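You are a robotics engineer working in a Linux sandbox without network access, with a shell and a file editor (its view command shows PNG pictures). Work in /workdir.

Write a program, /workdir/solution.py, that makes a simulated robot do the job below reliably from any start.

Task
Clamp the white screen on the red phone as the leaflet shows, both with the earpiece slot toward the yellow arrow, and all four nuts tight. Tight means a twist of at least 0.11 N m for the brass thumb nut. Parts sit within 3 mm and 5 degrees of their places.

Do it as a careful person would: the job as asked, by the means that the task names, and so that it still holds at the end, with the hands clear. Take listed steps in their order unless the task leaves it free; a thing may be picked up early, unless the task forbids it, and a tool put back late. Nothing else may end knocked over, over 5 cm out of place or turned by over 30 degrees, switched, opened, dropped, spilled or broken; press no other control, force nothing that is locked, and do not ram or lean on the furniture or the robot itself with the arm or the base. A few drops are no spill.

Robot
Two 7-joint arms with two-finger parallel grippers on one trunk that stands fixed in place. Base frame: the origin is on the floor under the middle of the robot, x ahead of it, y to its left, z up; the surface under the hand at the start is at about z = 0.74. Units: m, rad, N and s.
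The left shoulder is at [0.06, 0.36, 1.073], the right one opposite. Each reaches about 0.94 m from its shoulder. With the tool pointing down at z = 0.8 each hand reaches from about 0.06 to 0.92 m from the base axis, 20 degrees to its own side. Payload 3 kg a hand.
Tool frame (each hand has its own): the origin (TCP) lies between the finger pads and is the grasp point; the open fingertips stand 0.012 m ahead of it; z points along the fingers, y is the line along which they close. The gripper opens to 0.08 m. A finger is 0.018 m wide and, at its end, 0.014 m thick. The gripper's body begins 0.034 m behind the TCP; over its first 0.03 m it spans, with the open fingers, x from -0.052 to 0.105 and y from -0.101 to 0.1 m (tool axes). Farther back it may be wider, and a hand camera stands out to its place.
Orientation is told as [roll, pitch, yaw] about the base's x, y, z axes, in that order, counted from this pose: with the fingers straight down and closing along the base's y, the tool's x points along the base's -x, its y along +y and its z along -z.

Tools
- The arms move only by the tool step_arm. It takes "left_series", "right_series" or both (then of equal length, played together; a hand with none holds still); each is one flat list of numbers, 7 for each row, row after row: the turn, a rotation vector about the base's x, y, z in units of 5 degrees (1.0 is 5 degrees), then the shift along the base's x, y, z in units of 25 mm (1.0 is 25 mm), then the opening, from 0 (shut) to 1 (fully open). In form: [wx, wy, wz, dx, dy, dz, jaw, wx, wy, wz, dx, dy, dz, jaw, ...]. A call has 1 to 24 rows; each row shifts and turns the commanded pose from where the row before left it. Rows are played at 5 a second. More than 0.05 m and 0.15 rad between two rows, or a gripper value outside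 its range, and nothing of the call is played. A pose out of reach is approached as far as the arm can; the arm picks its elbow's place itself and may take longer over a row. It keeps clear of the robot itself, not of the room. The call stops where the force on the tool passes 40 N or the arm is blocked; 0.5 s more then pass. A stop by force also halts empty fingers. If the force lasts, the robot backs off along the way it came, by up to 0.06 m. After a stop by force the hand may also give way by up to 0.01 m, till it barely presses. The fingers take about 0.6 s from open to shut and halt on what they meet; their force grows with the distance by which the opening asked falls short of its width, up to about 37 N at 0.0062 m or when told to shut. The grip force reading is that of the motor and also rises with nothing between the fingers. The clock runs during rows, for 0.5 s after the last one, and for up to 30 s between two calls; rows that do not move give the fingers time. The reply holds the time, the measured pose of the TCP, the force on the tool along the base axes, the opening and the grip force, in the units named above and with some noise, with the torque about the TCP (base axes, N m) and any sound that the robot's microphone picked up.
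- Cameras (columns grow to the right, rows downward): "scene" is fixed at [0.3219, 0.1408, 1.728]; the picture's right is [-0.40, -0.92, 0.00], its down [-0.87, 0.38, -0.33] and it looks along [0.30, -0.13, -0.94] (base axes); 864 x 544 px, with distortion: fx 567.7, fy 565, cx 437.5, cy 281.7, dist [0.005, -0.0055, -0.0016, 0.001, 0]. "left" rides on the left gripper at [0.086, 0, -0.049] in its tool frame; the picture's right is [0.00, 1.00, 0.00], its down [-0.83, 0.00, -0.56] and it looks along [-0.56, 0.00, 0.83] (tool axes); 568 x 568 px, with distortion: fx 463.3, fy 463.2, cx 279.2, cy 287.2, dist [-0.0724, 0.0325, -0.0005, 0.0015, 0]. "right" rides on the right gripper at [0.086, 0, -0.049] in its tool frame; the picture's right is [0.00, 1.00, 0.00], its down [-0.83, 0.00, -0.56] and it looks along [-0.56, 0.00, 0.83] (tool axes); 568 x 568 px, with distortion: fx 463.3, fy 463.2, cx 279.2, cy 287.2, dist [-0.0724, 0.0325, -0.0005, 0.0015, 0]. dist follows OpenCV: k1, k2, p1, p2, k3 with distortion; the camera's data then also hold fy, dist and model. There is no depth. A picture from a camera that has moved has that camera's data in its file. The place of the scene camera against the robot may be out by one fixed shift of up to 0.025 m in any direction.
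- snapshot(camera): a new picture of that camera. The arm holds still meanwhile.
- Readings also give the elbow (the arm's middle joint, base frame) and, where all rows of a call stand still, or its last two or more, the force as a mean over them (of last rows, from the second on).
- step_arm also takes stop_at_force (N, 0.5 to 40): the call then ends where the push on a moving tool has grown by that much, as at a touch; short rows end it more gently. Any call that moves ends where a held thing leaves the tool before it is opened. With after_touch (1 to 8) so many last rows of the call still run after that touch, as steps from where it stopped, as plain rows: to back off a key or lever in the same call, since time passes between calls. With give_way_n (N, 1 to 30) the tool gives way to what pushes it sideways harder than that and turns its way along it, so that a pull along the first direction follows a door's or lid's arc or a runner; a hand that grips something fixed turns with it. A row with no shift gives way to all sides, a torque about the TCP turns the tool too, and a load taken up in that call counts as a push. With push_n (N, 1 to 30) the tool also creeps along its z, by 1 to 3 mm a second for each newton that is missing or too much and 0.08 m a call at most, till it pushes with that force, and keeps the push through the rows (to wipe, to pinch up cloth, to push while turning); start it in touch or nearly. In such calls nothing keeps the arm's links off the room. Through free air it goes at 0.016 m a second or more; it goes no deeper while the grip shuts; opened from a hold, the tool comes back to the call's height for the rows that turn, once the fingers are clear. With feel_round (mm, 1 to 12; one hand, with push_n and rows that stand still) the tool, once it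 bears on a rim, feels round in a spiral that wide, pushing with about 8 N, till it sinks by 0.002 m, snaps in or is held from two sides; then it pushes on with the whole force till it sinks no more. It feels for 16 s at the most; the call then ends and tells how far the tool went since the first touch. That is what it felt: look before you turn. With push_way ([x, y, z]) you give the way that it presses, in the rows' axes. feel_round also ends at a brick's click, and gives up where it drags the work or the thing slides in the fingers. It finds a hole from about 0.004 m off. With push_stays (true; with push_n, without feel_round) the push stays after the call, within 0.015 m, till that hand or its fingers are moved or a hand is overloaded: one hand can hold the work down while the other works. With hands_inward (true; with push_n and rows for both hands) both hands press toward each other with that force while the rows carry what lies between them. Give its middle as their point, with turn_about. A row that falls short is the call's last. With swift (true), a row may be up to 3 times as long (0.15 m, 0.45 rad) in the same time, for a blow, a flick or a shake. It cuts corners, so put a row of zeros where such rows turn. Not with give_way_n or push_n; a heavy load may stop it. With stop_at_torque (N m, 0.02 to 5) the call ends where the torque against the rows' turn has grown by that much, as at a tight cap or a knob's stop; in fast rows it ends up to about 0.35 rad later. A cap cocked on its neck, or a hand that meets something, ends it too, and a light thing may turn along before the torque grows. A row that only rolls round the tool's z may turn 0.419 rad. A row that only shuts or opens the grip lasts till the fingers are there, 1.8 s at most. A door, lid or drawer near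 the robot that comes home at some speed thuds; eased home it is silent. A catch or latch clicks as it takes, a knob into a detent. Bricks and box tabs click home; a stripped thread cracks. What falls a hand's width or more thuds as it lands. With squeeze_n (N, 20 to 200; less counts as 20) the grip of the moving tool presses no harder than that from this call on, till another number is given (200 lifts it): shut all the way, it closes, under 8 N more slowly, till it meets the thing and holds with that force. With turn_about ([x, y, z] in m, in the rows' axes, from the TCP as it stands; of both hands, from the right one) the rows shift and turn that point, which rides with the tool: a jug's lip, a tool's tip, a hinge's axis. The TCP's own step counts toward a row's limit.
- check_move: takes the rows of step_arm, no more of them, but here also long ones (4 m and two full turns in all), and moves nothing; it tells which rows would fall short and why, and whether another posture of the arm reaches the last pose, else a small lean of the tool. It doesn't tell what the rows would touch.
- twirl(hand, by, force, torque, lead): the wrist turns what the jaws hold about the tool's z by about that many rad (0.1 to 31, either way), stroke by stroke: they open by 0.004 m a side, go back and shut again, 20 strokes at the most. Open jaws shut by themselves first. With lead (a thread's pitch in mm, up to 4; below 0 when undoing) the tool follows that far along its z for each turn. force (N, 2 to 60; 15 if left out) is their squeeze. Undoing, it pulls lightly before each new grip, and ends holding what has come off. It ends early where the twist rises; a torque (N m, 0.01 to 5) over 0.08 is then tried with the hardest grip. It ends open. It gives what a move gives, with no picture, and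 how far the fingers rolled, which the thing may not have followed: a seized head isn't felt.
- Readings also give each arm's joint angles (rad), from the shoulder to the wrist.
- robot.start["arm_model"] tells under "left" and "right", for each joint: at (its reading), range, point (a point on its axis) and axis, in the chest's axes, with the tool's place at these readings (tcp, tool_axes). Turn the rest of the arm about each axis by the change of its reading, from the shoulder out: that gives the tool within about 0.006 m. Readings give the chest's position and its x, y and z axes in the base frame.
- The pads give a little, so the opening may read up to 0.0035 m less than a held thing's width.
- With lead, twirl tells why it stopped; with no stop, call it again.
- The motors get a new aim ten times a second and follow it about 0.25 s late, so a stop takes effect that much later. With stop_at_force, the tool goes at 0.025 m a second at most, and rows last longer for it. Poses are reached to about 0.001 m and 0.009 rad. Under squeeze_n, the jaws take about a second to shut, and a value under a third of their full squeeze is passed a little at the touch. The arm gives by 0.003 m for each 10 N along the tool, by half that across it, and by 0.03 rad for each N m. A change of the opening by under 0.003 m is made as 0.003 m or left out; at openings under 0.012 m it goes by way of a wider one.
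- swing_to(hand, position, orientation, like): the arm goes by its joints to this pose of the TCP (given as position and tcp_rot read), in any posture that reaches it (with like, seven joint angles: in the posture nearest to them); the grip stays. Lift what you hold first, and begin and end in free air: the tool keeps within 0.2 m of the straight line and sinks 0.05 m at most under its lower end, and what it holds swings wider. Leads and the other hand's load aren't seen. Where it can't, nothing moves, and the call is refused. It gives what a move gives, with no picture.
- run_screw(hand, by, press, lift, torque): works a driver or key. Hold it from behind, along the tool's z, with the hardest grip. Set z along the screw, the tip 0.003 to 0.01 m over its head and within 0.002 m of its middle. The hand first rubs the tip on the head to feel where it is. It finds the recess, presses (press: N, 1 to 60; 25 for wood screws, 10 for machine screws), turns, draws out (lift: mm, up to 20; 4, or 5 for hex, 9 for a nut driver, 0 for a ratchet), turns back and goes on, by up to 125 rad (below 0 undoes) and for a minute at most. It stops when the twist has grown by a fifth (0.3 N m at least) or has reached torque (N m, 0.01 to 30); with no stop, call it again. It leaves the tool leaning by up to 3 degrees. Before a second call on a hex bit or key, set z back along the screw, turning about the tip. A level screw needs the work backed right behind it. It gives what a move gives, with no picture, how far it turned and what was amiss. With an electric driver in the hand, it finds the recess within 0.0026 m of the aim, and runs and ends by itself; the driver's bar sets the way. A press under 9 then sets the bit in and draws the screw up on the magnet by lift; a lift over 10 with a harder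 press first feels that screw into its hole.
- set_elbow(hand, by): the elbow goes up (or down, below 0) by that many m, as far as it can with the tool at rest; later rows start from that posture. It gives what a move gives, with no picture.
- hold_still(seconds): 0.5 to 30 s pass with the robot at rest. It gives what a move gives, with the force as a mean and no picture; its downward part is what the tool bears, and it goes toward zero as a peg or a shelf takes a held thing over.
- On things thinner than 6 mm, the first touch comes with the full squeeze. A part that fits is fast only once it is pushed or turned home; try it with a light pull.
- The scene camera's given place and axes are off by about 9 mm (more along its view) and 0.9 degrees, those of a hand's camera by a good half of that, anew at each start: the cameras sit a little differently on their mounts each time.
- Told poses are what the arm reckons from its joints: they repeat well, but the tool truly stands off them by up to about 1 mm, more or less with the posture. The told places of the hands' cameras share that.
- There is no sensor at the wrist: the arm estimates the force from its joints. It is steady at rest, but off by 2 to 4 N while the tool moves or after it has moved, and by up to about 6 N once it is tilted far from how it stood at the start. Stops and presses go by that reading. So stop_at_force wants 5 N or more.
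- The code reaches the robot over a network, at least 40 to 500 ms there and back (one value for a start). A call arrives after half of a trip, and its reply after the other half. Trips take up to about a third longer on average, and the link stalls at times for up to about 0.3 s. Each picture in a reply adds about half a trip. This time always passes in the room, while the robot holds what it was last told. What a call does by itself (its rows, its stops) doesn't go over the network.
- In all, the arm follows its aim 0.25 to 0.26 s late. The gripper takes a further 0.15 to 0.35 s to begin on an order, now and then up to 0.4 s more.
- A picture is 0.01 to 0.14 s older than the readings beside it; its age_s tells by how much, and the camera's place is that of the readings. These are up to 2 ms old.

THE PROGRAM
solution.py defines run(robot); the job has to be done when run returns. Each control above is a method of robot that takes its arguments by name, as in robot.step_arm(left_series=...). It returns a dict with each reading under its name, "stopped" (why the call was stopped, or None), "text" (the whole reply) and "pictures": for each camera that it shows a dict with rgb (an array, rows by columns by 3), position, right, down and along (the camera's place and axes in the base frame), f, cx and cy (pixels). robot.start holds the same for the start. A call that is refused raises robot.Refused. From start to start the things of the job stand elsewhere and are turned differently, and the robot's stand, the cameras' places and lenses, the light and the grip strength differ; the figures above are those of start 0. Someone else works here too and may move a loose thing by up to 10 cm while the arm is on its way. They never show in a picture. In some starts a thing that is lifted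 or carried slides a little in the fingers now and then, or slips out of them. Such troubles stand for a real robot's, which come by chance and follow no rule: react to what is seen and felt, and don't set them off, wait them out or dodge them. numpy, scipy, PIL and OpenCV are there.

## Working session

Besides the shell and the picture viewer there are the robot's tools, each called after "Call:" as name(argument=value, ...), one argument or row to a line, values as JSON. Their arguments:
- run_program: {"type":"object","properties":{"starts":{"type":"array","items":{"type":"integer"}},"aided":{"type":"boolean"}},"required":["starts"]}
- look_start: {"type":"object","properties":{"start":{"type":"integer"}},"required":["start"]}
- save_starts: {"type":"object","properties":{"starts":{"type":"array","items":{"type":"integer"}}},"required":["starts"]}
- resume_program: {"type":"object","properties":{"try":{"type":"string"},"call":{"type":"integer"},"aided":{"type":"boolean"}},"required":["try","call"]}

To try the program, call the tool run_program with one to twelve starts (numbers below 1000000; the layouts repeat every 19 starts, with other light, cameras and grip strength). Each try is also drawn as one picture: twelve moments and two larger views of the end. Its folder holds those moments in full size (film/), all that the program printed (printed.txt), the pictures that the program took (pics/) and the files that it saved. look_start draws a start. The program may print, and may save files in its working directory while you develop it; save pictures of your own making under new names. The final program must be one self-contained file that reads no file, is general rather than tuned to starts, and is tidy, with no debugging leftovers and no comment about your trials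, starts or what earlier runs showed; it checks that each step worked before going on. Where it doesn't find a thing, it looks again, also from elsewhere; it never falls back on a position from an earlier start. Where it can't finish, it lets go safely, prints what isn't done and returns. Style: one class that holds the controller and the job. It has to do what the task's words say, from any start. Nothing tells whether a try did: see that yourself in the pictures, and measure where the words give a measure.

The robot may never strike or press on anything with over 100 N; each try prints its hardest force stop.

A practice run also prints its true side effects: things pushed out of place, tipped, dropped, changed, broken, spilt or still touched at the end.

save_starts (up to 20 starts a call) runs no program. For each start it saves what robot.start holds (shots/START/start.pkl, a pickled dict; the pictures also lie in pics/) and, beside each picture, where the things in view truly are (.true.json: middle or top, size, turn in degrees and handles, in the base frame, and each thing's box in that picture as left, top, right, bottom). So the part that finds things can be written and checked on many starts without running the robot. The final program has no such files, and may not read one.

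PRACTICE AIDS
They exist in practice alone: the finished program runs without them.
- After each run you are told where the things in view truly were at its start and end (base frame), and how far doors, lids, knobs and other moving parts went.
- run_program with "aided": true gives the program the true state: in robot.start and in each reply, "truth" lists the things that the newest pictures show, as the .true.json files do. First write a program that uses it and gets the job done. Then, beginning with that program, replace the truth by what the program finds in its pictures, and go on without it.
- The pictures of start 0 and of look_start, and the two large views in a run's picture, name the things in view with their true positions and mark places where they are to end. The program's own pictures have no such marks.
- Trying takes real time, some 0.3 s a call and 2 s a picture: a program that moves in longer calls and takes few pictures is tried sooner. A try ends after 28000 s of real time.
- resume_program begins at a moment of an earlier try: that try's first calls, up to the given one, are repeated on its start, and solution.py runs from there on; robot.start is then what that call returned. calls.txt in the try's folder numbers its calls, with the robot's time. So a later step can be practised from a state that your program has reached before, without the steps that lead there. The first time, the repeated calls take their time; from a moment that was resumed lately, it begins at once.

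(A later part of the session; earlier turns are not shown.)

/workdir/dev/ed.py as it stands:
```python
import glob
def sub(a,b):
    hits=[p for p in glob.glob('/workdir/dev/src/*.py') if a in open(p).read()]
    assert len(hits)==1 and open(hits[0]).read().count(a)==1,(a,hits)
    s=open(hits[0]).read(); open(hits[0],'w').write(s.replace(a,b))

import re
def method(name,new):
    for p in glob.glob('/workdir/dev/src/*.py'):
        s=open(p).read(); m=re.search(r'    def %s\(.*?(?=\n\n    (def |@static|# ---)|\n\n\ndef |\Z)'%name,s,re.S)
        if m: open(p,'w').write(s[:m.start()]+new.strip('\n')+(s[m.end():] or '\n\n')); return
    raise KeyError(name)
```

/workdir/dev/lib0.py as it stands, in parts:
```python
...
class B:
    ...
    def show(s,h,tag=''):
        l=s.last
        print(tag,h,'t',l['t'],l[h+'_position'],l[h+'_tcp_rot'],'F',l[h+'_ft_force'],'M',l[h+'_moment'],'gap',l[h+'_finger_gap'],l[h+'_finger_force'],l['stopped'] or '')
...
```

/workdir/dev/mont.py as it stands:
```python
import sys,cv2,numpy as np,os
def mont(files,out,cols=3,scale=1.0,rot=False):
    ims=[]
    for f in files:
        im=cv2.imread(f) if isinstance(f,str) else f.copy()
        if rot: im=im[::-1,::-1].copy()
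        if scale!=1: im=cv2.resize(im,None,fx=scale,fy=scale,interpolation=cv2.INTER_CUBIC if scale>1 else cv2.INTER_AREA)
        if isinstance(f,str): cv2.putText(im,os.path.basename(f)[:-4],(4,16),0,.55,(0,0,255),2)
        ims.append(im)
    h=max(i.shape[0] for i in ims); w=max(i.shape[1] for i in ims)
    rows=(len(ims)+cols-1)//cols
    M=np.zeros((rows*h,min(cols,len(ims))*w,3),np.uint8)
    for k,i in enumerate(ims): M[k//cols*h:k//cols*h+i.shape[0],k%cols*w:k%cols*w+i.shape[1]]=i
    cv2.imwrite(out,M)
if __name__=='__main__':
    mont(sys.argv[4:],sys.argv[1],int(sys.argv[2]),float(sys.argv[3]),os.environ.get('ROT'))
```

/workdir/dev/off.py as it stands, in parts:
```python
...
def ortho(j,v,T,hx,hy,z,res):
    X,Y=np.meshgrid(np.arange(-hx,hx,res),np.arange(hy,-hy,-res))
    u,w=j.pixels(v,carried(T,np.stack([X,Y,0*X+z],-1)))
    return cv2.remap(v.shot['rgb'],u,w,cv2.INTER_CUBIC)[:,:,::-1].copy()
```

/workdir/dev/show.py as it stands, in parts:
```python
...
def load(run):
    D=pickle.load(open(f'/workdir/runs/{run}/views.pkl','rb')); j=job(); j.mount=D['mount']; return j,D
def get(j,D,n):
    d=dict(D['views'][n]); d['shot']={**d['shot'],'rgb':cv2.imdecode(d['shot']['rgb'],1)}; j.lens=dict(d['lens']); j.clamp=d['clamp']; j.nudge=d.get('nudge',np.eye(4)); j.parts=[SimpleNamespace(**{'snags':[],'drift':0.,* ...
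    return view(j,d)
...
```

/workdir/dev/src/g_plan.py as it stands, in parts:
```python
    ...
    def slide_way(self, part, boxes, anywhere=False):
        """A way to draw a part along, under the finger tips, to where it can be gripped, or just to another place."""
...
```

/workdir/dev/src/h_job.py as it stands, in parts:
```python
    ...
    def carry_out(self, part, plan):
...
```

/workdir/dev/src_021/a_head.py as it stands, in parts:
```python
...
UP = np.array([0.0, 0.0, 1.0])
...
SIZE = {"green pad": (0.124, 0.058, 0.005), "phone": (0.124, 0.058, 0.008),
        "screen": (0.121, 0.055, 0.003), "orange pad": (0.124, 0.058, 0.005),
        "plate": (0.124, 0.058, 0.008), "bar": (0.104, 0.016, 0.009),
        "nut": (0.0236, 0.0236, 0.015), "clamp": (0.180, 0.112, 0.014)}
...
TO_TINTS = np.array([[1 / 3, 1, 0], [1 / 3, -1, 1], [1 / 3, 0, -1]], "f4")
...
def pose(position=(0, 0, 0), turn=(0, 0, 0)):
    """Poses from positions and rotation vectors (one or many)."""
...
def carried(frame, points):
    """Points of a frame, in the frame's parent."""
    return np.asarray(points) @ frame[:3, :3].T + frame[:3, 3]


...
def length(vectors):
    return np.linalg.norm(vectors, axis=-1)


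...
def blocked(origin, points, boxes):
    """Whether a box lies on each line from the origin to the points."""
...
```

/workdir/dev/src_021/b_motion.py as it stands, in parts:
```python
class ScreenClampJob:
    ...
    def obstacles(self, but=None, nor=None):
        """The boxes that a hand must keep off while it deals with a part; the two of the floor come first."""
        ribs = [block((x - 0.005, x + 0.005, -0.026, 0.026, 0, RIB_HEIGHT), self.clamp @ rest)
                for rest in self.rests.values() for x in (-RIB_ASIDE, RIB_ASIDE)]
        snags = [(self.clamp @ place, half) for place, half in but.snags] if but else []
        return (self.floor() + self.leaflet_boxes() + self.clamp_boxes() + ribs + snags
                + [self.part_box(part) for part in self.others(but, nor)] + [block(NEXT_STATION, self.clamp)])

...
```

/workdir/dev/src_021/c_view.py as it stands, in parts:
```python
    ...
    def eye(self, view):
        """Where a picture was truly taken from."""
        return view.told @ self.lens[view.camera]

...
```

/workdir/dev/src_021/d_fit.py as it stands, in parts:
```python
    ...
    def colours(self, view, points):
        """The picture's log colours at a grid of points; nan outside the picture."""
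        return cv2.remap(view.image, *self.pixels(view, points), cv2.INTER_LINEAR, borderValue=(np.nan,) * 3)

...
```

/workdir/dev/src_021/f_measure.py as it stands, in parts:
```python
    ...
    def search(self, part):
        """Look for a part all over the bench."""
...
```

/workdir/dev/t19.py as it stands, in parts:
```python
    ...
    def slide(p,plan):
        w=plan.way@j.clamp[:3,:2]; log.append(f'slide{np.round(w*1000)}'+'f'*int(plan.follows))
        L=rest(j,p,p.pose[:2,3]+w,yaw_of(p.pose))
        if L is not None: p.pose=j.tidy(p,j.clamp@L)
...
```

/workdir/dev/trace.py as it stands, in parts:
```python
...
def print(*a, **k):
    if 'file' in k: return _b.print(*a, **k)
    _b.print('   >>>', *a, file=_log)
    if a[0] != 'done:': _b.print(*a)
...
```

```bash
cd /workdir && cat > /tmp/e1.py <<'E'
import sys; sys.path.insert(0,'/workdir/dev')
from ed import sub, method
sub('''                if plan:
                    return self.carry_out(other, plan)
        plan = self.attempts''','''                if plan:
                    return self.carry_out(other, plan)
                plan = self.slide_way(other, self.obstacles(other))
                if plan:
                    return self.slide(other, plan)
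        plan = self.attempts''')
sub("or put aside a loose neighbour that is in the way","or move a loose neighbour that is in the way")
E
python3 /tmp/e1.py && python3 dev/t19.py 1 0 128; (python3 dev/t19.py 3 200 > /tmp/l3.txt & python3 dev/t19.py 4 200 > /tmp/l4.txt; wait); cat /tmp/l3.txt /tmp/l4.txt | grep -c ^ok; grep -h "FAIL\| x" /tmp/l3.txt /tmp/l4.txt
```

```text
ok   #128 L13 phone at [200. -77.  11.] yaw-5 n[0.   0.19] slide[25.  0.]f orange pad:put(1) seat(1) 1s
400
```

```bash
cd /workdir && python3 dev/show.py 021_start104 0 && grep -v "^ *[0-9.]* *fit\|set_gap" runs/021_start104/trace.txt | head -70 | cut -c1-210; ls runs/021_start104 runs/021_start104/pics | head -30
```

```text
   42.6        lower -> -0.4 left tool [-2.1, 0.7, 26.0] yaw-90.0  gap 0.0204 F[0.6, 0.8, 3.7] TOUCH
   43.9      feel_height -> 745.6 1
   43.9    calibrate -> left [668.6, 49.6, 745.6] yaw-90.3  lens [-4.  -0.1 13. ]
   82.2        lower -> -0.4 right tool [0.2, -1.5, 26.0] yaw-90.0  gap 0.02 F[-0.1, 0.1, 1.4] TOUCH
   83.3      feel_height -> 745.2 1
   83.3    calibrate -> right [668.7, 50.7, 745.2] yaw-90.0  lens [-2.9  2.5  6. ]
   99.3    locate -> plate [278.0, 48.4, 49.6] yaw-158.7 z[-0.07, 0.69, 0.72] sup 0.23 pics [14, 15] TRUE [-204, 90, 13] yaw-90.0 tilt0
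  125.7    locate -> plate [230.5, 22.8, 6.6] yaw90.0 z[-0.01, -0.03, 1.0] sup 0.25 pics [15, 16] TRUE [-204, 90, 13] yaw-90.0 tilt0
  151.7    locate -> orange pad [204.9, -10.0, 11.1] yaw180.0  sup 0.75 pics [17, 18] TRUE [206, -10, 11] yaw-90.0 tilt0
  158.6    locate -> phone [205.5, -110.1, 11.8] yaw-0.0  sup 0.74 pics [19, 20] TRUE [206, -110, 13] yaw-90.0 tilt0
  175.3    locate -> screen [-204.7, -111.0, 9.9] yaw0.0  sup 0.84 pics [21, 22] TRUE [-205, -111, 10] yaw-90.0 tilt0
  185.5    locate -> screen [-204.7, -111.1, 10.0] yaw0.0  sup 0.84 pics [22, 23] TRUE [-205, -111, 10] yaw-90.0 tilt0
  197.2    locate -> green pad [-203.8, -10.9, 10.8] yaw179.7 z[0.02, 0.0, 1.0] sup 0.60 pics [24, 25] TRUE [-205, -11, 10] yaw-90.0 tilt0
  200.8    locate -> green pad [-204.9, -10.8, 10.4] yaw-180.0  sup 0.65 pics [25, 26] TRUE [-205, -11, 10] yaw-90.0 tilt0
  200.8    search plate
  216.7      locate -> plate [438.4, 203.0, 74.5] yaw177.6 z[-0.03, -0.09, 1.0] sup 0.28 pics [28, 29] TRUE [-204, 90, 13] yaw-90.0 tilt0
  242.6      locate -> plate [527.9, 41.9, 66.8] yaw-164.2 z[-0.05, 0.2, 0.98] sup 0.30 pics [29, 30] TRUE [-204, 90, 13] yaw-90.0 tilt0
  277.2      locate -> plate [-43.3, -242.0, 4.1] yaw90.4 z[0.01, 0.08, 1.0] sup 0.43 pics [31, 32] TRUE [-204, 90, 13] yaw-90.0 tilt0
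  307.5      locate -> plate [-43.6, -236.9, -0.7] yaw89.9  sup 0.52 pics [32, 33] TRUE [-204, 90, 13] yaw-90.0 tilt0
  307.5    search bar
  331.0      locate -> bar [240.4, 245.2, 59.1] yaw145.2 z[0.55, 0.8, 0.23] sup 0.18 pics [35, 36]
  363.4      locate -> bar [218.6, 251.3, 3.2] yaw89.8 z[-0.57, 0.0, 0.82] sup 0.25 pics [36, 37] TRUE [176, 92, 5] yaw-90.0 tilt0
  400.4      locate -> bar [-60.1, 136.6, 24.1] yaw-178.2 z[0.01, 0.58, 0.81] sup 0.29 pics [38, 39]
  433.7      locate -> bar [-154.5, 112.4, -1.5] yaw105.6 z[-0.59, 0.05, 0.8] sup 0.26 pics [39, 40] TRUE [176, 92, 5] yaw-90.0 tilt0
  474.4      locate -> bar [329.6, 105.9, 4.1] yaw-144.2  sup 0.68 pics [42, 43] TRUE [331, 106, 5] yaw-144.0 tilt0
  474.4    search nut
  496.0      locate -> nut [57.9, -144.9, 7.3] yaw91.6  sup 0.68 pics [45, 46] TRUE [59, -145, 8] yaw-91.0 tilt0
  500.8      locate -> nut [58.1, -145.0, 7.5] yaw90.9  sup 0.69 pics [46, 47] TRUE [59, -145, 8] yaw-91.0 tilt0
  500.8    search nut
  520.0      locate -> nut [62.9, -146.6, 22.2] yaw90.0 z[-0.01, 0.73, 0.68] sup 0.32 pics [49, 50] TRUE [59, -145, 8] yaw-91.0 tilt0
  546.1      locate -> nut [71.8, -141.8, 22.0] yaw90.2 z[-0.12, 0.05, 0.99] sup 0.37 pics [50, 51] TRUE [59, -145, 8] yaw-91.0 tilt0
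  574.7      locate -> nut [4.8, -167.4, 8.0] yaw89.9 z[-0.01, -0.03, 1.0] sup 0.70 pics [51, 52] TRUE [6, -168, 8] yaw49.0 tilt0
  580.4      locate -> nut [5.0, -167.0, 8.5] yaw90.8 z[0.04, -0.03, 1.0] sup 0.68 pics [52, 53] TRUE [6, -168, 8] yaw49.0 tilt0
  580.4  survey -> 
            green pad [-204.9, -10.8, 10.4] yaw-180.0 
            orange pad [204.9, -10.0, 10.4] yaw180.0 
            phone [205.5, -110.1, 11.8] yaw-0.0 
            screen [-204.7, -111.1, 9.3] yaw0.0 
            plate [-43.6, -236.9, -2.2] yaw89.9 
            bar [-246.1, 92.3, 3.7] yaw179.6 
            bar [329.6, 105.9, 4.3] yaw-144.2 
            nut [38.7, -123.0, 8.9] yaw90.0 
            nut [-15.5, -146.7, 8.9] yaw90.0 
            nut [58.1, -145.0, 7.3] yaw0.0 
            nut [5.0, -167.0, 8.5] yaw0.0 
   >>> done: finding the clamp and the parts
   >>> done: freeing the nuts
  580.4  advance ======== green pad [0]
  593.9    carry_out green pad left cost 1.15 take [-204.9, -10.8, 22.6] yaw-180.0  gap 0.072 skew 0.00 goal [0.0, 0.0, 16.5] yaw180.0  seat 0
  605.1        lower -> 0.2 left tool [-203.6, -9.7, 22.8] yaw179.9  gap 0.0717 F[-1.0, -1.0, 2.3] 
  612.9      pick -> left tool [-204.1, -10.0, 33.6] yaw179.7  gap 0.0571 F[-0.9, 0.7, -0.1]  hold [-0.4, 0.0, 11.5] yaw-0.4 
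  616.5      check_hold -> [-0.1, 0.0, 11.6] yaw-0.4 
  624.5      lower -> -0.2 left tool [-0.2, -0.5, 27.9] yaw179.7  gap 0.0571 F[0.1, 0.9, 4.1] TOUCH
  624.5      let_go [-0.1, -0.5, 16.3] yaw-179.9 
  628.8    seated -> True green pad
   >>> done: fitting the green pad
  628.8  advance ======== phone [0]
  628.8    carry_out phone left cost 0.28 take [205.5, -110.1, 20.8] yaw180.0  gap 0.072 skew 0.00 goal [0.0, 0.0, 23.0] yaw0.0  seat 0
  638.8        lower -> -1.7 left tool [205.3, -108.7, 19.1] yaw179.7  gap 0.0721 F[0.2, -0.4, 5.5] 
  642.9      pick -> left tool [205.0, -109.3, 31.9] yaw-179.7  gap 0.0578 F[1.0, -1.9, 1.4]  hold [0.0, 0.0, 9.0] yaw-179.8 
  647.0      check_hold -> [0.0, 0.0, 8.9] yaw-179.8 
  652.2      lower -> -0.4 left tool [0.1, -0.0, 31.5] yaw-179.7  gap 0.0578 F[-0.7, 0.4, 3.2] TOUCH
  652.2      let_go [0.0, -0.0, 22.6] yaw0.0 
  656.5    seated -> True phone
   >>> done: fitting the phone
  656.5  advance ======== screen [0]
  656.5    carry_out screen left cost 0.32 take [-204.7, -111.1, 19.3] yaw-180.0  gap 0.069 skew 0.00 goal [0.0, 0.0, 28.5] yaw0.0  seat 0
  666.4        lower -> -1.7 left tool [-204.4, -111.2, 17.6] yaw-179.9  gap 0.0688 F[0.2, -0.5, 5.1] 
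  674.0      pick -> left tool [-204.7, -111.1, 31.5] yaw-179.7  gap 0.0537 F[-1.6, -1.3, 0.2]  hold [0.1, 0.0, 10.1] yaw-179.8 
  678.0      check_hold -> [0.1, 0.0, 9.1] yaw-179.8 
runs/021_start104:
calls.txt
film
film.png
pics
printed.txt
solution.py
trace.txt
views.pkl

runs/021_start104/pics:
000_left.json
000_left.png
000_right.json
000_right.png
000_scene.json
000_scene.png
004_scene.json
004_scene.png
007_left.json
007_left.png
009_left.json
009_left.png
012_left.json
012_left.png
014_left.json
014_left.png
017_left.json
017_left.png
019_left.json
```

View /workdir/dev/m1.png

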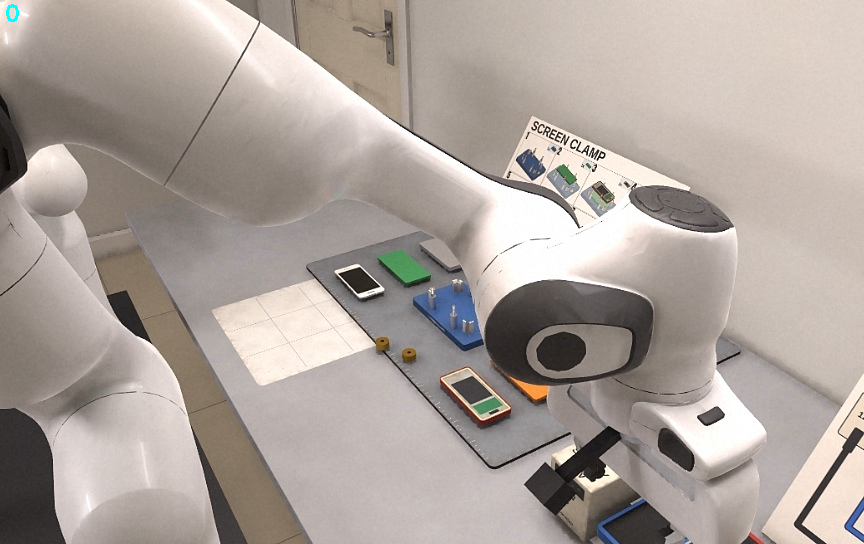

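Call:
save_starts(
  starts=[200,201,202,203,204,205,206,207,208,209,210,211,212,213,214,215,216,217,218,219],
)

```text
shots/200: start.pkl, pics/000_scene.true.json, pics/000_right.true.json, pics/000_left.true.json
shots/201: start.pkl, pics/000_scene.true.json, pics/000_right.true.json, pics/000_left.true.json
shots/202: start.pkl, pics/000_scene.true.json, pics/000_right.true.json, pics/000_left.true.json
shots/203: start.pkl, pics/000_scene.true.json, pics/000_right.true.json, pics/000_left.true.json
shots/204: start.pkl, pics/000_scene.true.json, pics/000_right.true.json, pics/000_left.true.json
shots/205: start.pkl, pics/000_scene.true.json, pics/000_right.true.json, pics/000_left.true.json
shots/206: start.pkl, pics/000_scene.true.json, pics/000_right.true.json, pics/000_left.true.json
shots/207: start.pkl, pics/000_scene.true.json, pics/000_right.true.json, pics/000_left.true.json
shots/208: start.pkl, pics/000_scene.true.json, pics/000_right.true.json, pics/000_left.true.json
shots/209: start.pkl, pics/000_scene.true.json, pics/000_right.true.json, pics/000_left.true.json
shots/210: start.pkl, pics/000_scene.true.json, pics/000_right.true.json, pics/000_left.true.json
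shots/211: start.pkl, pics/000_scene.true.json, pics/000_right.true.json, pics/000_left.true.json
shots/212: start.pkl, pics/000_scene.true.json, pics/000_right.true.json, pics/000_left.true.json
shots/213: start.pkl, pics/000_scene.true.json, pics/000_right.true.json, pics/000_left.true.json
shots/214: start.pkl, pics/000_scene.true.json, pics/000_right.true.json, pics/000_left.true.json
shots/215: start.pkl, pics/000_scene.true.json, pics/000_right.true.json, pics/000_left.true.json
shots/216: start.pkl, pics/000_scene.true.json, pics/000_right.true.json, pics/000_left.true.json
shots/217: start.pkl, pics/000_scene.true.json, pics/000_right.true.json, pics/000_left.true.json
shots/218: start.pkl, pics/000_scene.true.json, pics/000_right.true.json, pics/000_left.true.json
shots/219: start.pkl, pics/000_scene.true.json, pics/000_right.true.json, pics/000_left.true.json
```

Call:
save_starts(
  starts=[220,221,222,223,224,225,226,227,228,229,230,231,232,233,234,235,236,237,238,239],
)

```text
shots/220: start.pkl, pics/000_scene.true.json, pics/000_right.true.json, pics/000_left.true.json
shots/221: start.pkl, pics/000_scene.true.json, pics/000_right.true.json, pics/000_left.true.json
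shots/222: start.pkl, pics/000_scene.true.json, pics/000_right.true.json, pics/000_left.true.json
shots/223: start.pkl, pics/000_scene.true.json, pics/000_right.true.json, pics/000_left.true.json
shots/224: start.pkl, pics/000_scene.true.json, pics/000_right.true.json, pics/000_left.true.json
shots/225: start.pkl, pics/000_scene.true.json, pics/000_right.true.json, pics/000_left.true.json
shots/226: start.pkl, pics/000_scene.true.json, pics/000_right.true.json, pics/000_left.true.json
shots/227: start.pkl, pics/000_scene.true.json, pics/000_right.true.json, pics/000_left.true.json
shots/228: start.pkl, pics/000_scene.true.json, pics/000_right.true.json, pics/000_left.true.json
shots/229: start.pkl, pics/000_scene.true.json, pics/000_right.true.json, pics/000_left.true.json
shots/230: start.pkl, pics/000_scene.true.json, pics/000_right.true.json, pics/000_left.true.json
shots/231: start.pkl, pics/000_scene.true.json, pics/000_right.true.json, pics/000_left.true.json
shots/232: start.pkl, pics/000_scene.true.json, pics/000_right.true.json, pics/000_left.true.json
shots/233: start.pkl, pics/000_scene.true.json, pics/000_right.true.json, pics/000_left.true.json
shots/234: start.pkl, pics/000_scene.true.json, pics/000_right.true.json, pics/000_left.true.json
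shots/235: start.pkl, pics/000_scene.true.json, pics/000_right.true.json, pics/000_left.true.json
shots/236: start.pkl, pics/000_scene.true.json, pics/000_right.true.json, pics/000_left.true.json
shots/237: start.pkl, pics/000_scene.true.json, pics/000_right.true.json, pics/000_left.true.json
shots/238: start.pkl, pics/000_scene.true.json, pics/000_right.true.json, pics/000_left.true.json
shots/239: start.pkl, pics/000_scene.true.json, pics/000_right.true.json, pics/000_left.true.json
```

```bash
cd /workdir && cat > /tmp/d3.py <<'E'
import glob,json,re,numpy as np,cv2,sys
sys.path.insert(0,'/workdir/dev')
from mont import mont
seen={}
for f in glob.glob('/workdir/shots/*/pics/000_scene.json')+glob.glob('/workdir/runs/*/pics/000_scene.json'):
    s=int(re.search(r'(\d+)/pics',f).group(1)); seen[s]=f
P={s:json.load(open(f)) for s,f in seen.items()}
print(len(P))
for s in sorted(P,key=lambda s:P[s]['position'][1]): 
    p=P[s]['position']
    if abs(p[1])>.3 or p[2]<1.55 or p[0]>.8 or p[0]<.2: print(s,s%19,np.round(p,2),round(P[s]['f']))
A=np.array([P[s]['position'] for s in P]); print(np.percentile(A,[0,10,50,90,100],axis=0).round(2))
ims=[]
for s in range(200,240):
    im=cv2.imread(seen[s].replace('.json','.png')); im=cv2.resize(im,(432,272),interpolation=cv2.INTER_AREA); cv2.putText(im,str(s),(5,20),0,.7,(0,0,255),2); ims.append(im)
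mont(ims[:20],'/workdir/dev/m1.png',4,1); mont(ims[20:],'/workdir/dev/m2.png',4,1)
E
python3 /tmp/d3.py
```

```text
84
104 9 [ 0.04 -0.91  1.52] 749
239 11 [ 0.21 -0.8   1.73] 749
201 11 [ 0.2  -0.72  1.14] 749
237 9 [ 0.13 -0.66  1.27] 749
1 1 [ 0.26 -0.46  1.72] 749
27 8 [ 0.28 -0.31  2.06] 749
112 17 [ 0.19 -0.04  1.73] 680
222 13 [0.2  0.1  1.69] 577
206 16 [0.44 0.62 1.43] 604
232 4 [0.26 0.72 1.16] 749
211 2 [0.35 0.76 1.26] 726
[[ 0.04 -0.91  1.14]
 [ 0.23 -0.22  1.7 ]
 [ 0.38  0.08  1.74]
 [ 0.44  0.21  1.78]
 [ 0.52  0.76  2.06]]
```

View /workdir/dev/m1.png

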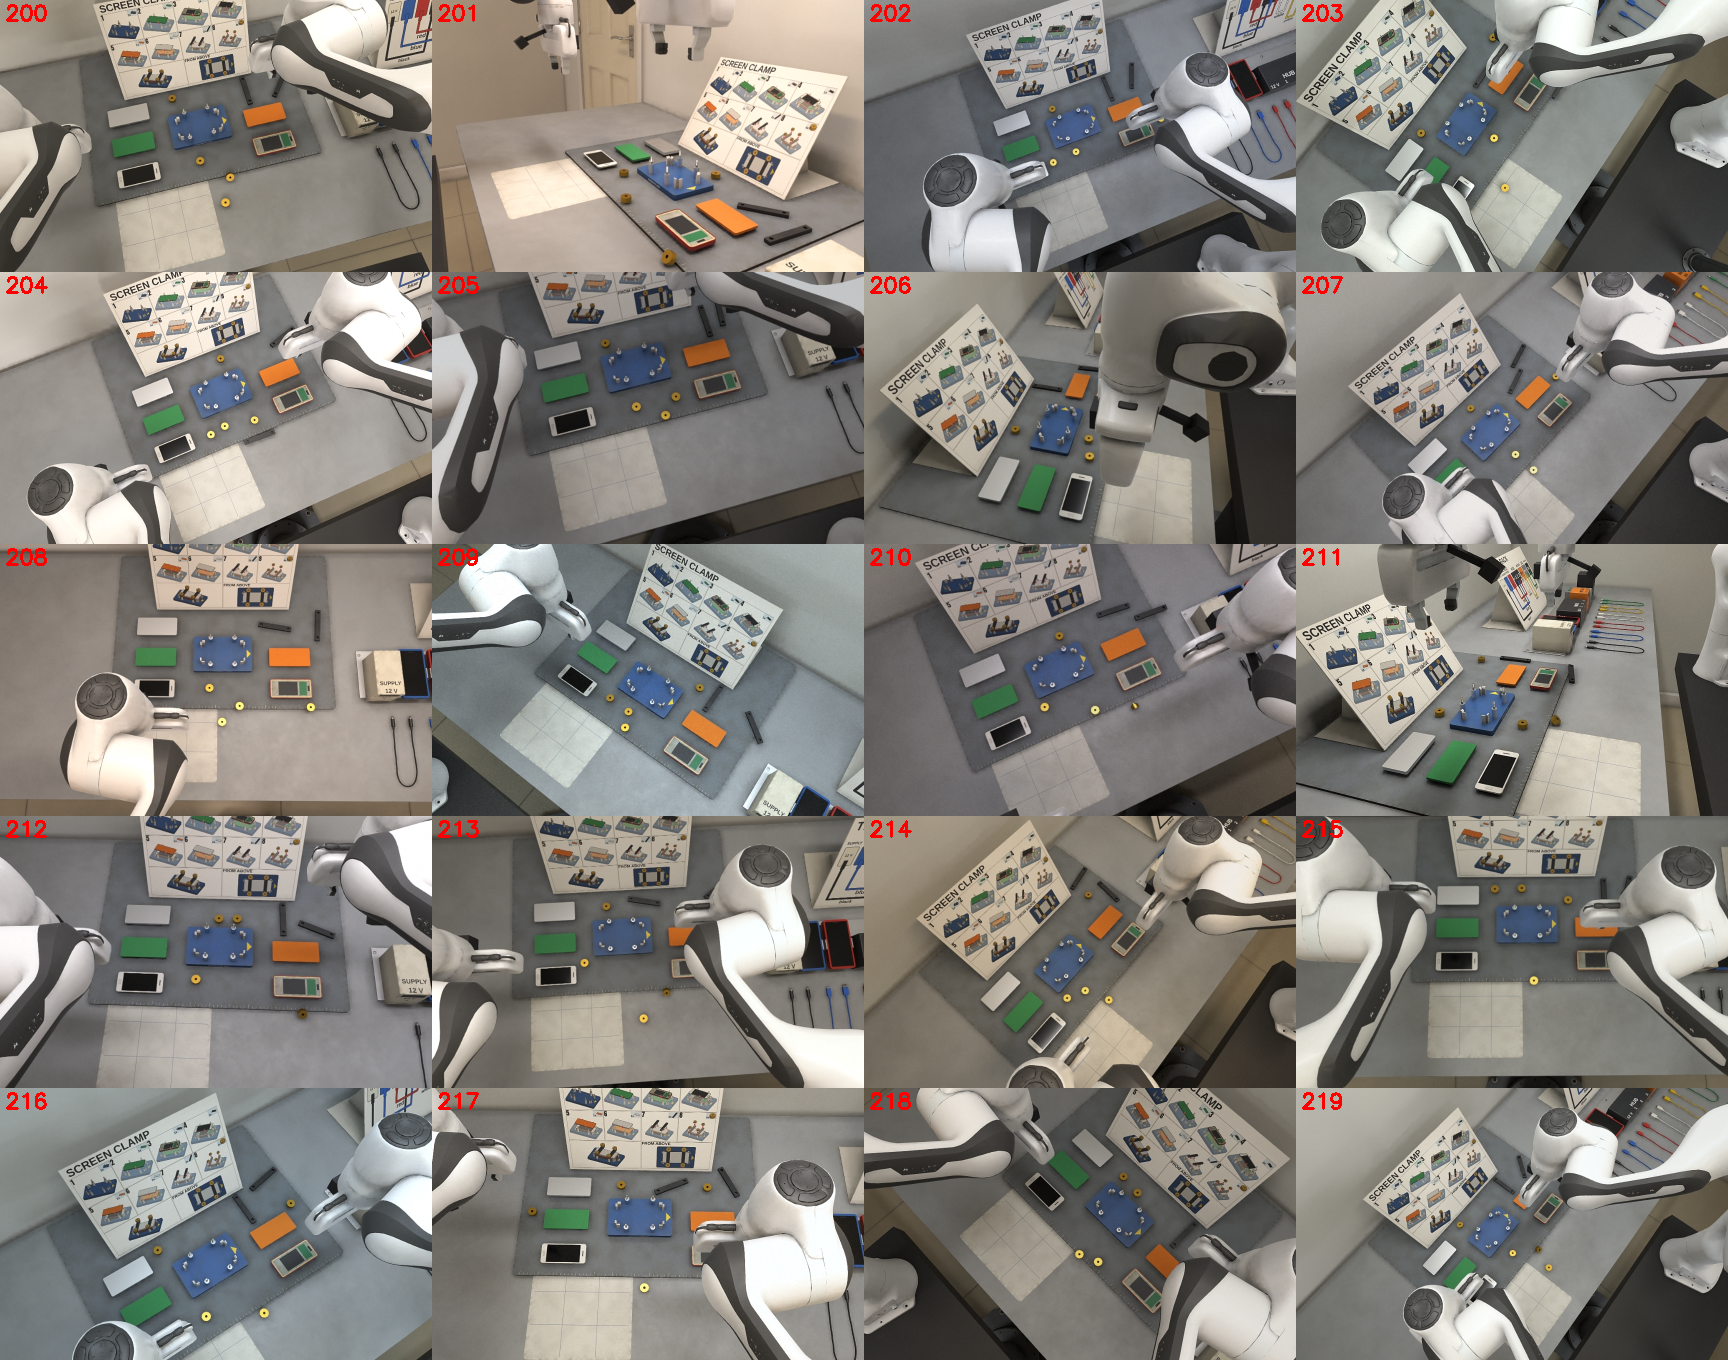

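View /workdir/dev/m2.png

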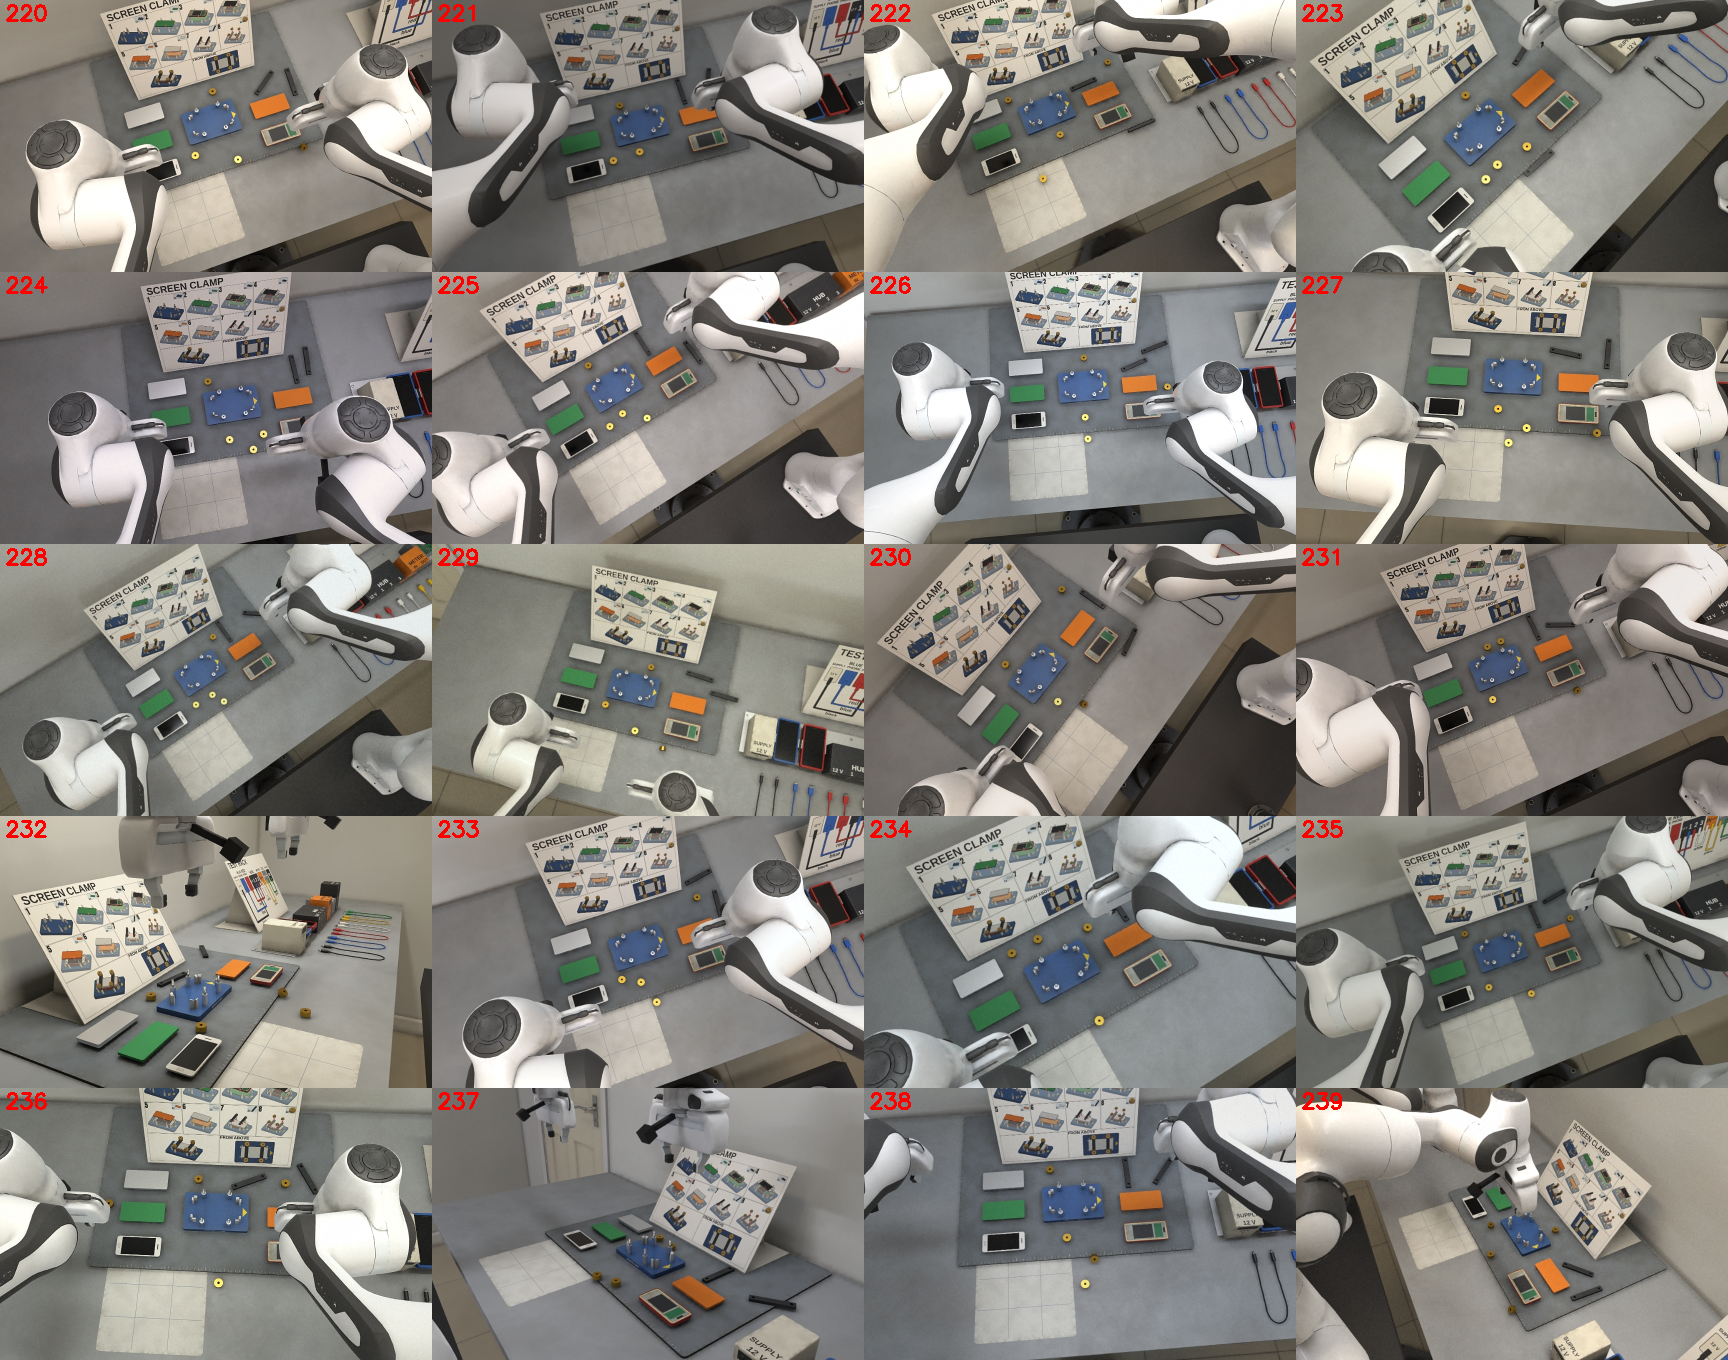

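```bash
cd /workdir && cat > /tmp/d4.py <<'E'
exec(open('/workdir/dev/show.py').read().split("if __name__")[0])
import glob,re
def contrast(j,v,P,kind='plate'):
    h=np.array(SIZE[kind])/2
    g=np.array(list(product(np.linspace(-1,1,24),np.linspace(-1,1,9),(1,))))
    inner=carried(P,g*h*(.9,.85,1)); rim=g[np.abs(g[:,:2]).max(1)==1]; outer=carried(P,rim*(h+(.012,.012,0)))
    out=[]
    for pts in (inner,outer):
        t=j.colours(v,pts[None])[0]@TO_TINTS; ok=np.isfinite(t).all(1)&~blocked(j.eye(v)[:3,3],pts,v.fingers); out.append(t[ok])
    if min(map(len,out))<10: return None
    d=out[1]-np.median(out[0],0)
    return np.median(d,0), np.percentile(length(d*(1,2,2)),[25,50])
for f in sorted(glob.glob('/workdir/runs/0[12][1689]_*/trace.txt')):
    run=f.split('/')[-2]; L=[l for l in open(f) if 'locate -> plate' in l]
    if not L or run<'016': continue
    try: j,D=load(run)
    except Exception: continue
    for l in L:
        m=re.search(r'plate \[(.*?)\] yaw(\S+) (z\S.*?\])? ?sup (\S+) pics \[(\d+), (\d+)\]',l)
        if float(m[4])<.42 or m[3] and float(m[3].strip('z[]').split(',')[2])<.98: continue
        xyz=np.array(eval(m[1]))/1000; s=''
        for n in (int(m[5]),int(m[6])):
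            v=get(j,D,n); c=contrast(j,v,j.clamp@pose(xyz,np.radians(float(m[2]))*UP)); s+=f'  {np.round(c[0],2)} {np.round(c[1],2)}' if c else ' -'
        print(run,np.round(xyz[:2]*1000),m[4],s)
E
python3 /tmp/d4.py > /tmp/o4.txt; wc -l /tmp/o4.txt; grep -v "\[-20[3-6]\.  *[89][0-9]\.\]" /tmp/o4.txt | cut -c1-150 | tail -42;  grep "\[-20[3-6]\.  *[89][0-9]\.\]" /tmp/o4.txt | cut -c1-150 | tail -12
```

```text
75 /tmp/o4.txt
016_start23 [ -63. -230.] 0.65   [-0.21  0.01  0.03] [0.18 0.21]  [-0.2   0.    0.02] [0.1  0.21]
016_start24 [-124. -229.] 0.55   [-0.05  0.    0.01] [0.   0.06]  [-0.09  0.01  0.02] [0.05 0.1 ]
016_start26 [-137. -142.] 0.75   [-0.58 -0.03 -0.03] [0.35 0.59]  [-0.58 -0.03 -0.  ] [0.5  0.58]
016_start29 [-100. -230.] 0.56   [-0.21  0.01  0.04] [0.15 0.23]  [-0.08  0.01  0.03] [0.07 0.1 ]
016_start29 [-147.    2.] 0.82   [-0.85 -0.03 -0.01] [0.84 0.88]  [-0.68 -0.04 -0.03] [0.62 0.76]
016_start29 [-146.    2.] 0.78   [-0.68 -0.04 -0.03] [0.62 0.75]  [-0.64 -0.03 -0.03] [0.5  0.69]
016_start3 [ -74. -230.] 0.57   [-0.33  0.02  0.04] [0.27 0.34]  [-0.25  0.01  0.03] [0.11 0.26]
016_start30 [ -76. -230.] 0.67   [-0.28  0.01  0.02] [0.24 0.28]  [-0.13  0.    0.02] [0.07 0.14]
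016_start32 [  24. -229.] 0.64   [-0.44  0.01  0.01] [0.39 0.44]  [-0.29 -0.02 -0.01] [0.25 0.29]
016_start35 [ -74. -230.] 0.57   [-0.24  0.    0.03] [0.22 0.25]  [-0.16  0.    0.03] [0.1  0.17]
016_start37 [-124. -229.] 0.58   [-0.25  0.03  0.06] [0.18 0.28]  [-0.18  0.01  0.04] [0.13 0.2 ]
016_start39 [ -75. -229.] 0.62   [-0.36  0.01  0.03] [0.33 0.37]  [-0.24  0.01  0.02] [0.16 0.25]
016_start40 [-125. -230.] 0.55   [-0.2   0.    0.04] [0.15 0.22]  [-0.06  0.    0.03] [0.07 0.09]
019_start1 [ -75. -230.] 0.60   [-0.41  0.03  0.06] [0.38 0.43]  [-0.32  0.01  0.03] [0.16 0.32]
019_start13 [  24. -230.] 0.62   [-0.42 -0.01 -0.01] [0.37 0.42]  [-0.27 -0.01 -0.01] [0.23 0.27]
019_start14 [ -99. -230.] 0.60   [-0.34  0.05  0.05] [0.32 0.36]  [-0.17  0.01  0.03] [0.12 0.18]
019_start16 [ -74. -230.] 0.58   [-0.27  0.01  0.02] [0.25 0.28]  [-0.21  0.    0.02] [0.12 0.22]
019_start18 [-125. -229.] 0.60   [-0.34  0.06  0.05] [0.29 0.37]  [-0.15  0.02  0.04] [0.14 0.17]
019_start2 [-125. -230.] 0.59   [-0.3   0.01  0.04] [0.22 0.31]  [-0.13  0.01  0.03] [0.07 0.13]
019_start27 [-100. -230.] 0.60   [-0.28  0.01  0.05] [0.27 0.29]  [-0.11  0.01  0.03] [0.1  0.13]
019_start3 [ -75. -229.] 0.57   [-0.32  0.01  0.04] [0.27 0.33]  [-0.26  0.    0.03] [0.11 0.26]
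019_start5 [-126. -230.] 0.48   [-0.17  0.01  0.02] [0.11 0.18]  [-0.07  0.01  0.02] [0.06 0.09]
019_start7 [ -74. -231.] 0.61   [-0.22  0.02  0.03] [0.2  0.23]  [-0.1   0.    0.01] [0.04 0.11]
019_start8 [-100. -230.] 0.59   [-0.3   0.01  0.06] [0.27 0.32]  [-0.16  0.01  0.05] [0.14 0.17]
021_start101 [ -99. -230.] 0.57   [-0.3   0.03  0.04] [0.29 0.31]  [-0.1   0.02  0.03] [0.09 0.12]
021_start104 [ -43. -242.] 0.43   [-0.22 -0.   -0.02] [0.02 0.23]  [-0.22 -0.01 -0.03] [0.03 0.24]
021_start104 [ -44. -237.] 0.52   [-0.22 -0.01 -0.03] [0.04 0.24]  [-0.2  -0.01 -0.02] [0.03 0.22]
021_start104 [ -46. -235.] 0.43   [-0.13 -0.01 -0.03] [0.06 0.16]  [-0.21 -0.01 -0.03] [0.03 0.22]
021_start104 [-166. -230.] 0.58   [-0.29  0.04  0.05] [0.22 0.32]  [-0.14  0.01  0.03] [0.08 0.16]
021_start105 [-100. -230.] 0.55   [-0.27  0.08  0.08] [0.32 0.36]  [-0.12  0.    0.04] [0.09 0.14]
021_start106 [ -75. -230.] 0.63   [-0.33  0.02  0.03] [0.28 0.34]  [-0.26  0.01  0.03] [0.08 0.27]
021_start107 [ -75. -231.] 0.58   [-0.25  0.    0.03] [0.23 0.26]  [-0.18 -0.    0.03] [0.07 0.2 ]
021_start110 [ -75. -229.] 0.63   [-0.36  0.    0.04] [0.31 0.37]  [-0.23  0.    0.03] [0.1  0.24]
021_start112 [-205.  -29.] 0.69   [-0.33 -0.04 -0.03] [0.28 0.34]  [-0.39 -0.04 -0.03] [0.35 0.4 ]
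021_start112 [-205.  -29.] 0.69   [-0.38 -0.04 -0.03] [0.35 0.4 ]  [-0.66 -0.03 -0.02] [0.5  0.66]
021_start13 [  25. -230.] 0.61   [-0.43 -0.01 -0.01] [0.37 0.44]  [-0.27 -0.01 -0.01] [0.23 0.28]
021_start2 [-125. -230.] 0.59   [-0.31 -0.    0.05] [0.23 0.32]  [-0.13  0.01  0.03] [0.07 0.13]
021_start4 [ -74. -231.] 0.60   [-0.29  0.05  0.04] [0.28 0.32]  [-0.24  0.01  0.02] [0.11 0.25]
021_start51 [  25. -231.] 0.60   [-0.45  0.01  0.02] [0.4  0.45]  [-0.27 -0.01  0.01] [0.23 0.27]
021_start7 [ -75. -230.] 0.61   [-0.22  0.01  0.03] [0.19 0.23]  [-0.1   0.    0.01] [0.04 0.11]
021_start101 [-204.   91.] 0.75   [-0.52 -0.03 -0.02] [0.48 0.53]  [-0.77 -0.01 -0.01] [0.65 0.77]
021_start104 [-205.   89.] 0.82   [-0.52 -0.02 -0.04] [0.45 0.53]  [-0.51 -0.03 -0.03] [0.45 0.52]
021_start105 [-204.   90.] 0.74   [-0.76 -0.03 -0.01] [0.63 0.77]  [-0.56 -0.03 -0.04] [0.44 0.57]
021_start106 [-204.   92.] 0.74   [-0.52 -0.03 -0.02] [0.42 0.52]  [-0.77 -0.02 -0.01] [0.63 0.77]
021_start107 [-204.   91.] 0.72   [-0.57 -0.04 -0.03] [0.49 0.57]  [-0.71 -0.03 -0.01] [0.55 0.71]
021_start110 [-205.   89.] 0.71   [-0.54 -0.02 -0.04] [0.42 0.54]  [-0.77 -0.03 -0.01] [0.6  0.78]
021_start112 [-204.   92.] 0.78   [-0.52 -0.03 -0.03] [0.44 0.53]  [-0.79 -0.03 -0.01] [0.65 0.79]
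021_start13 [-205.   90.] 0.73   [-0.54 -0.03 -0.03] [0.47 0.55]  [-0.79 -0.02 -0.01] [0.65 0.79]
021_start2 [-205.   91.] 0.67   [-0.58 -0.03 -0.04] [0.48 0.59]  [-0.76 -0.02 -0.02] [0.62 0.77]
021_start4 [-204.   91.] 0.74   [-0.76 -0.02 -0.  ] [0.65 0.77]  [-0.61 -0.02 -0.03] [0.53 0.62]
021_start51 [-205.   90.] 0.74   [-0.52 -0.02 -0.04] [0.45 0.53]  [-0.77 -0.02 -0.01] [0.64 0.77]
021_start7 [-204.   91.] 0.77   [-0.61 -0.03 -0.02] [0.56 0.61]  [-0.7  -0.02 -0.01] [0.61 0.7 ]
```

```bash
cd /workdir && cat > /tmp/d5.py <<'E'
exec(open('/workdir/dev/show.py').read().split("if __name__")[0])
ims=[]
for run in ('021_start105','019_start1','021_start13','019_start8'):
    j,D=load(run); v=get(j,D,0); d=D['views'][20]; j.clamp=d['clamp']; j.lens=dict(d['lens'])
    im=ortho(j,v,j.clamp@pose((0,-.1,0)),.45,.35,-.005,.0012)
    for x in np.arange(-.4,.41,.1):
        for y in np.arange(-.4,.21,.1): cv2.circle(im,(int((x+.45)/.0012),int((.25-y)/.0012)),2,(0,0,255),-1)
    ims.append(im)
mont(ims,'/workdir/dev/m1.png',2,1)
E
python3 /tmp/d5.py
```

```text
(no output)
```

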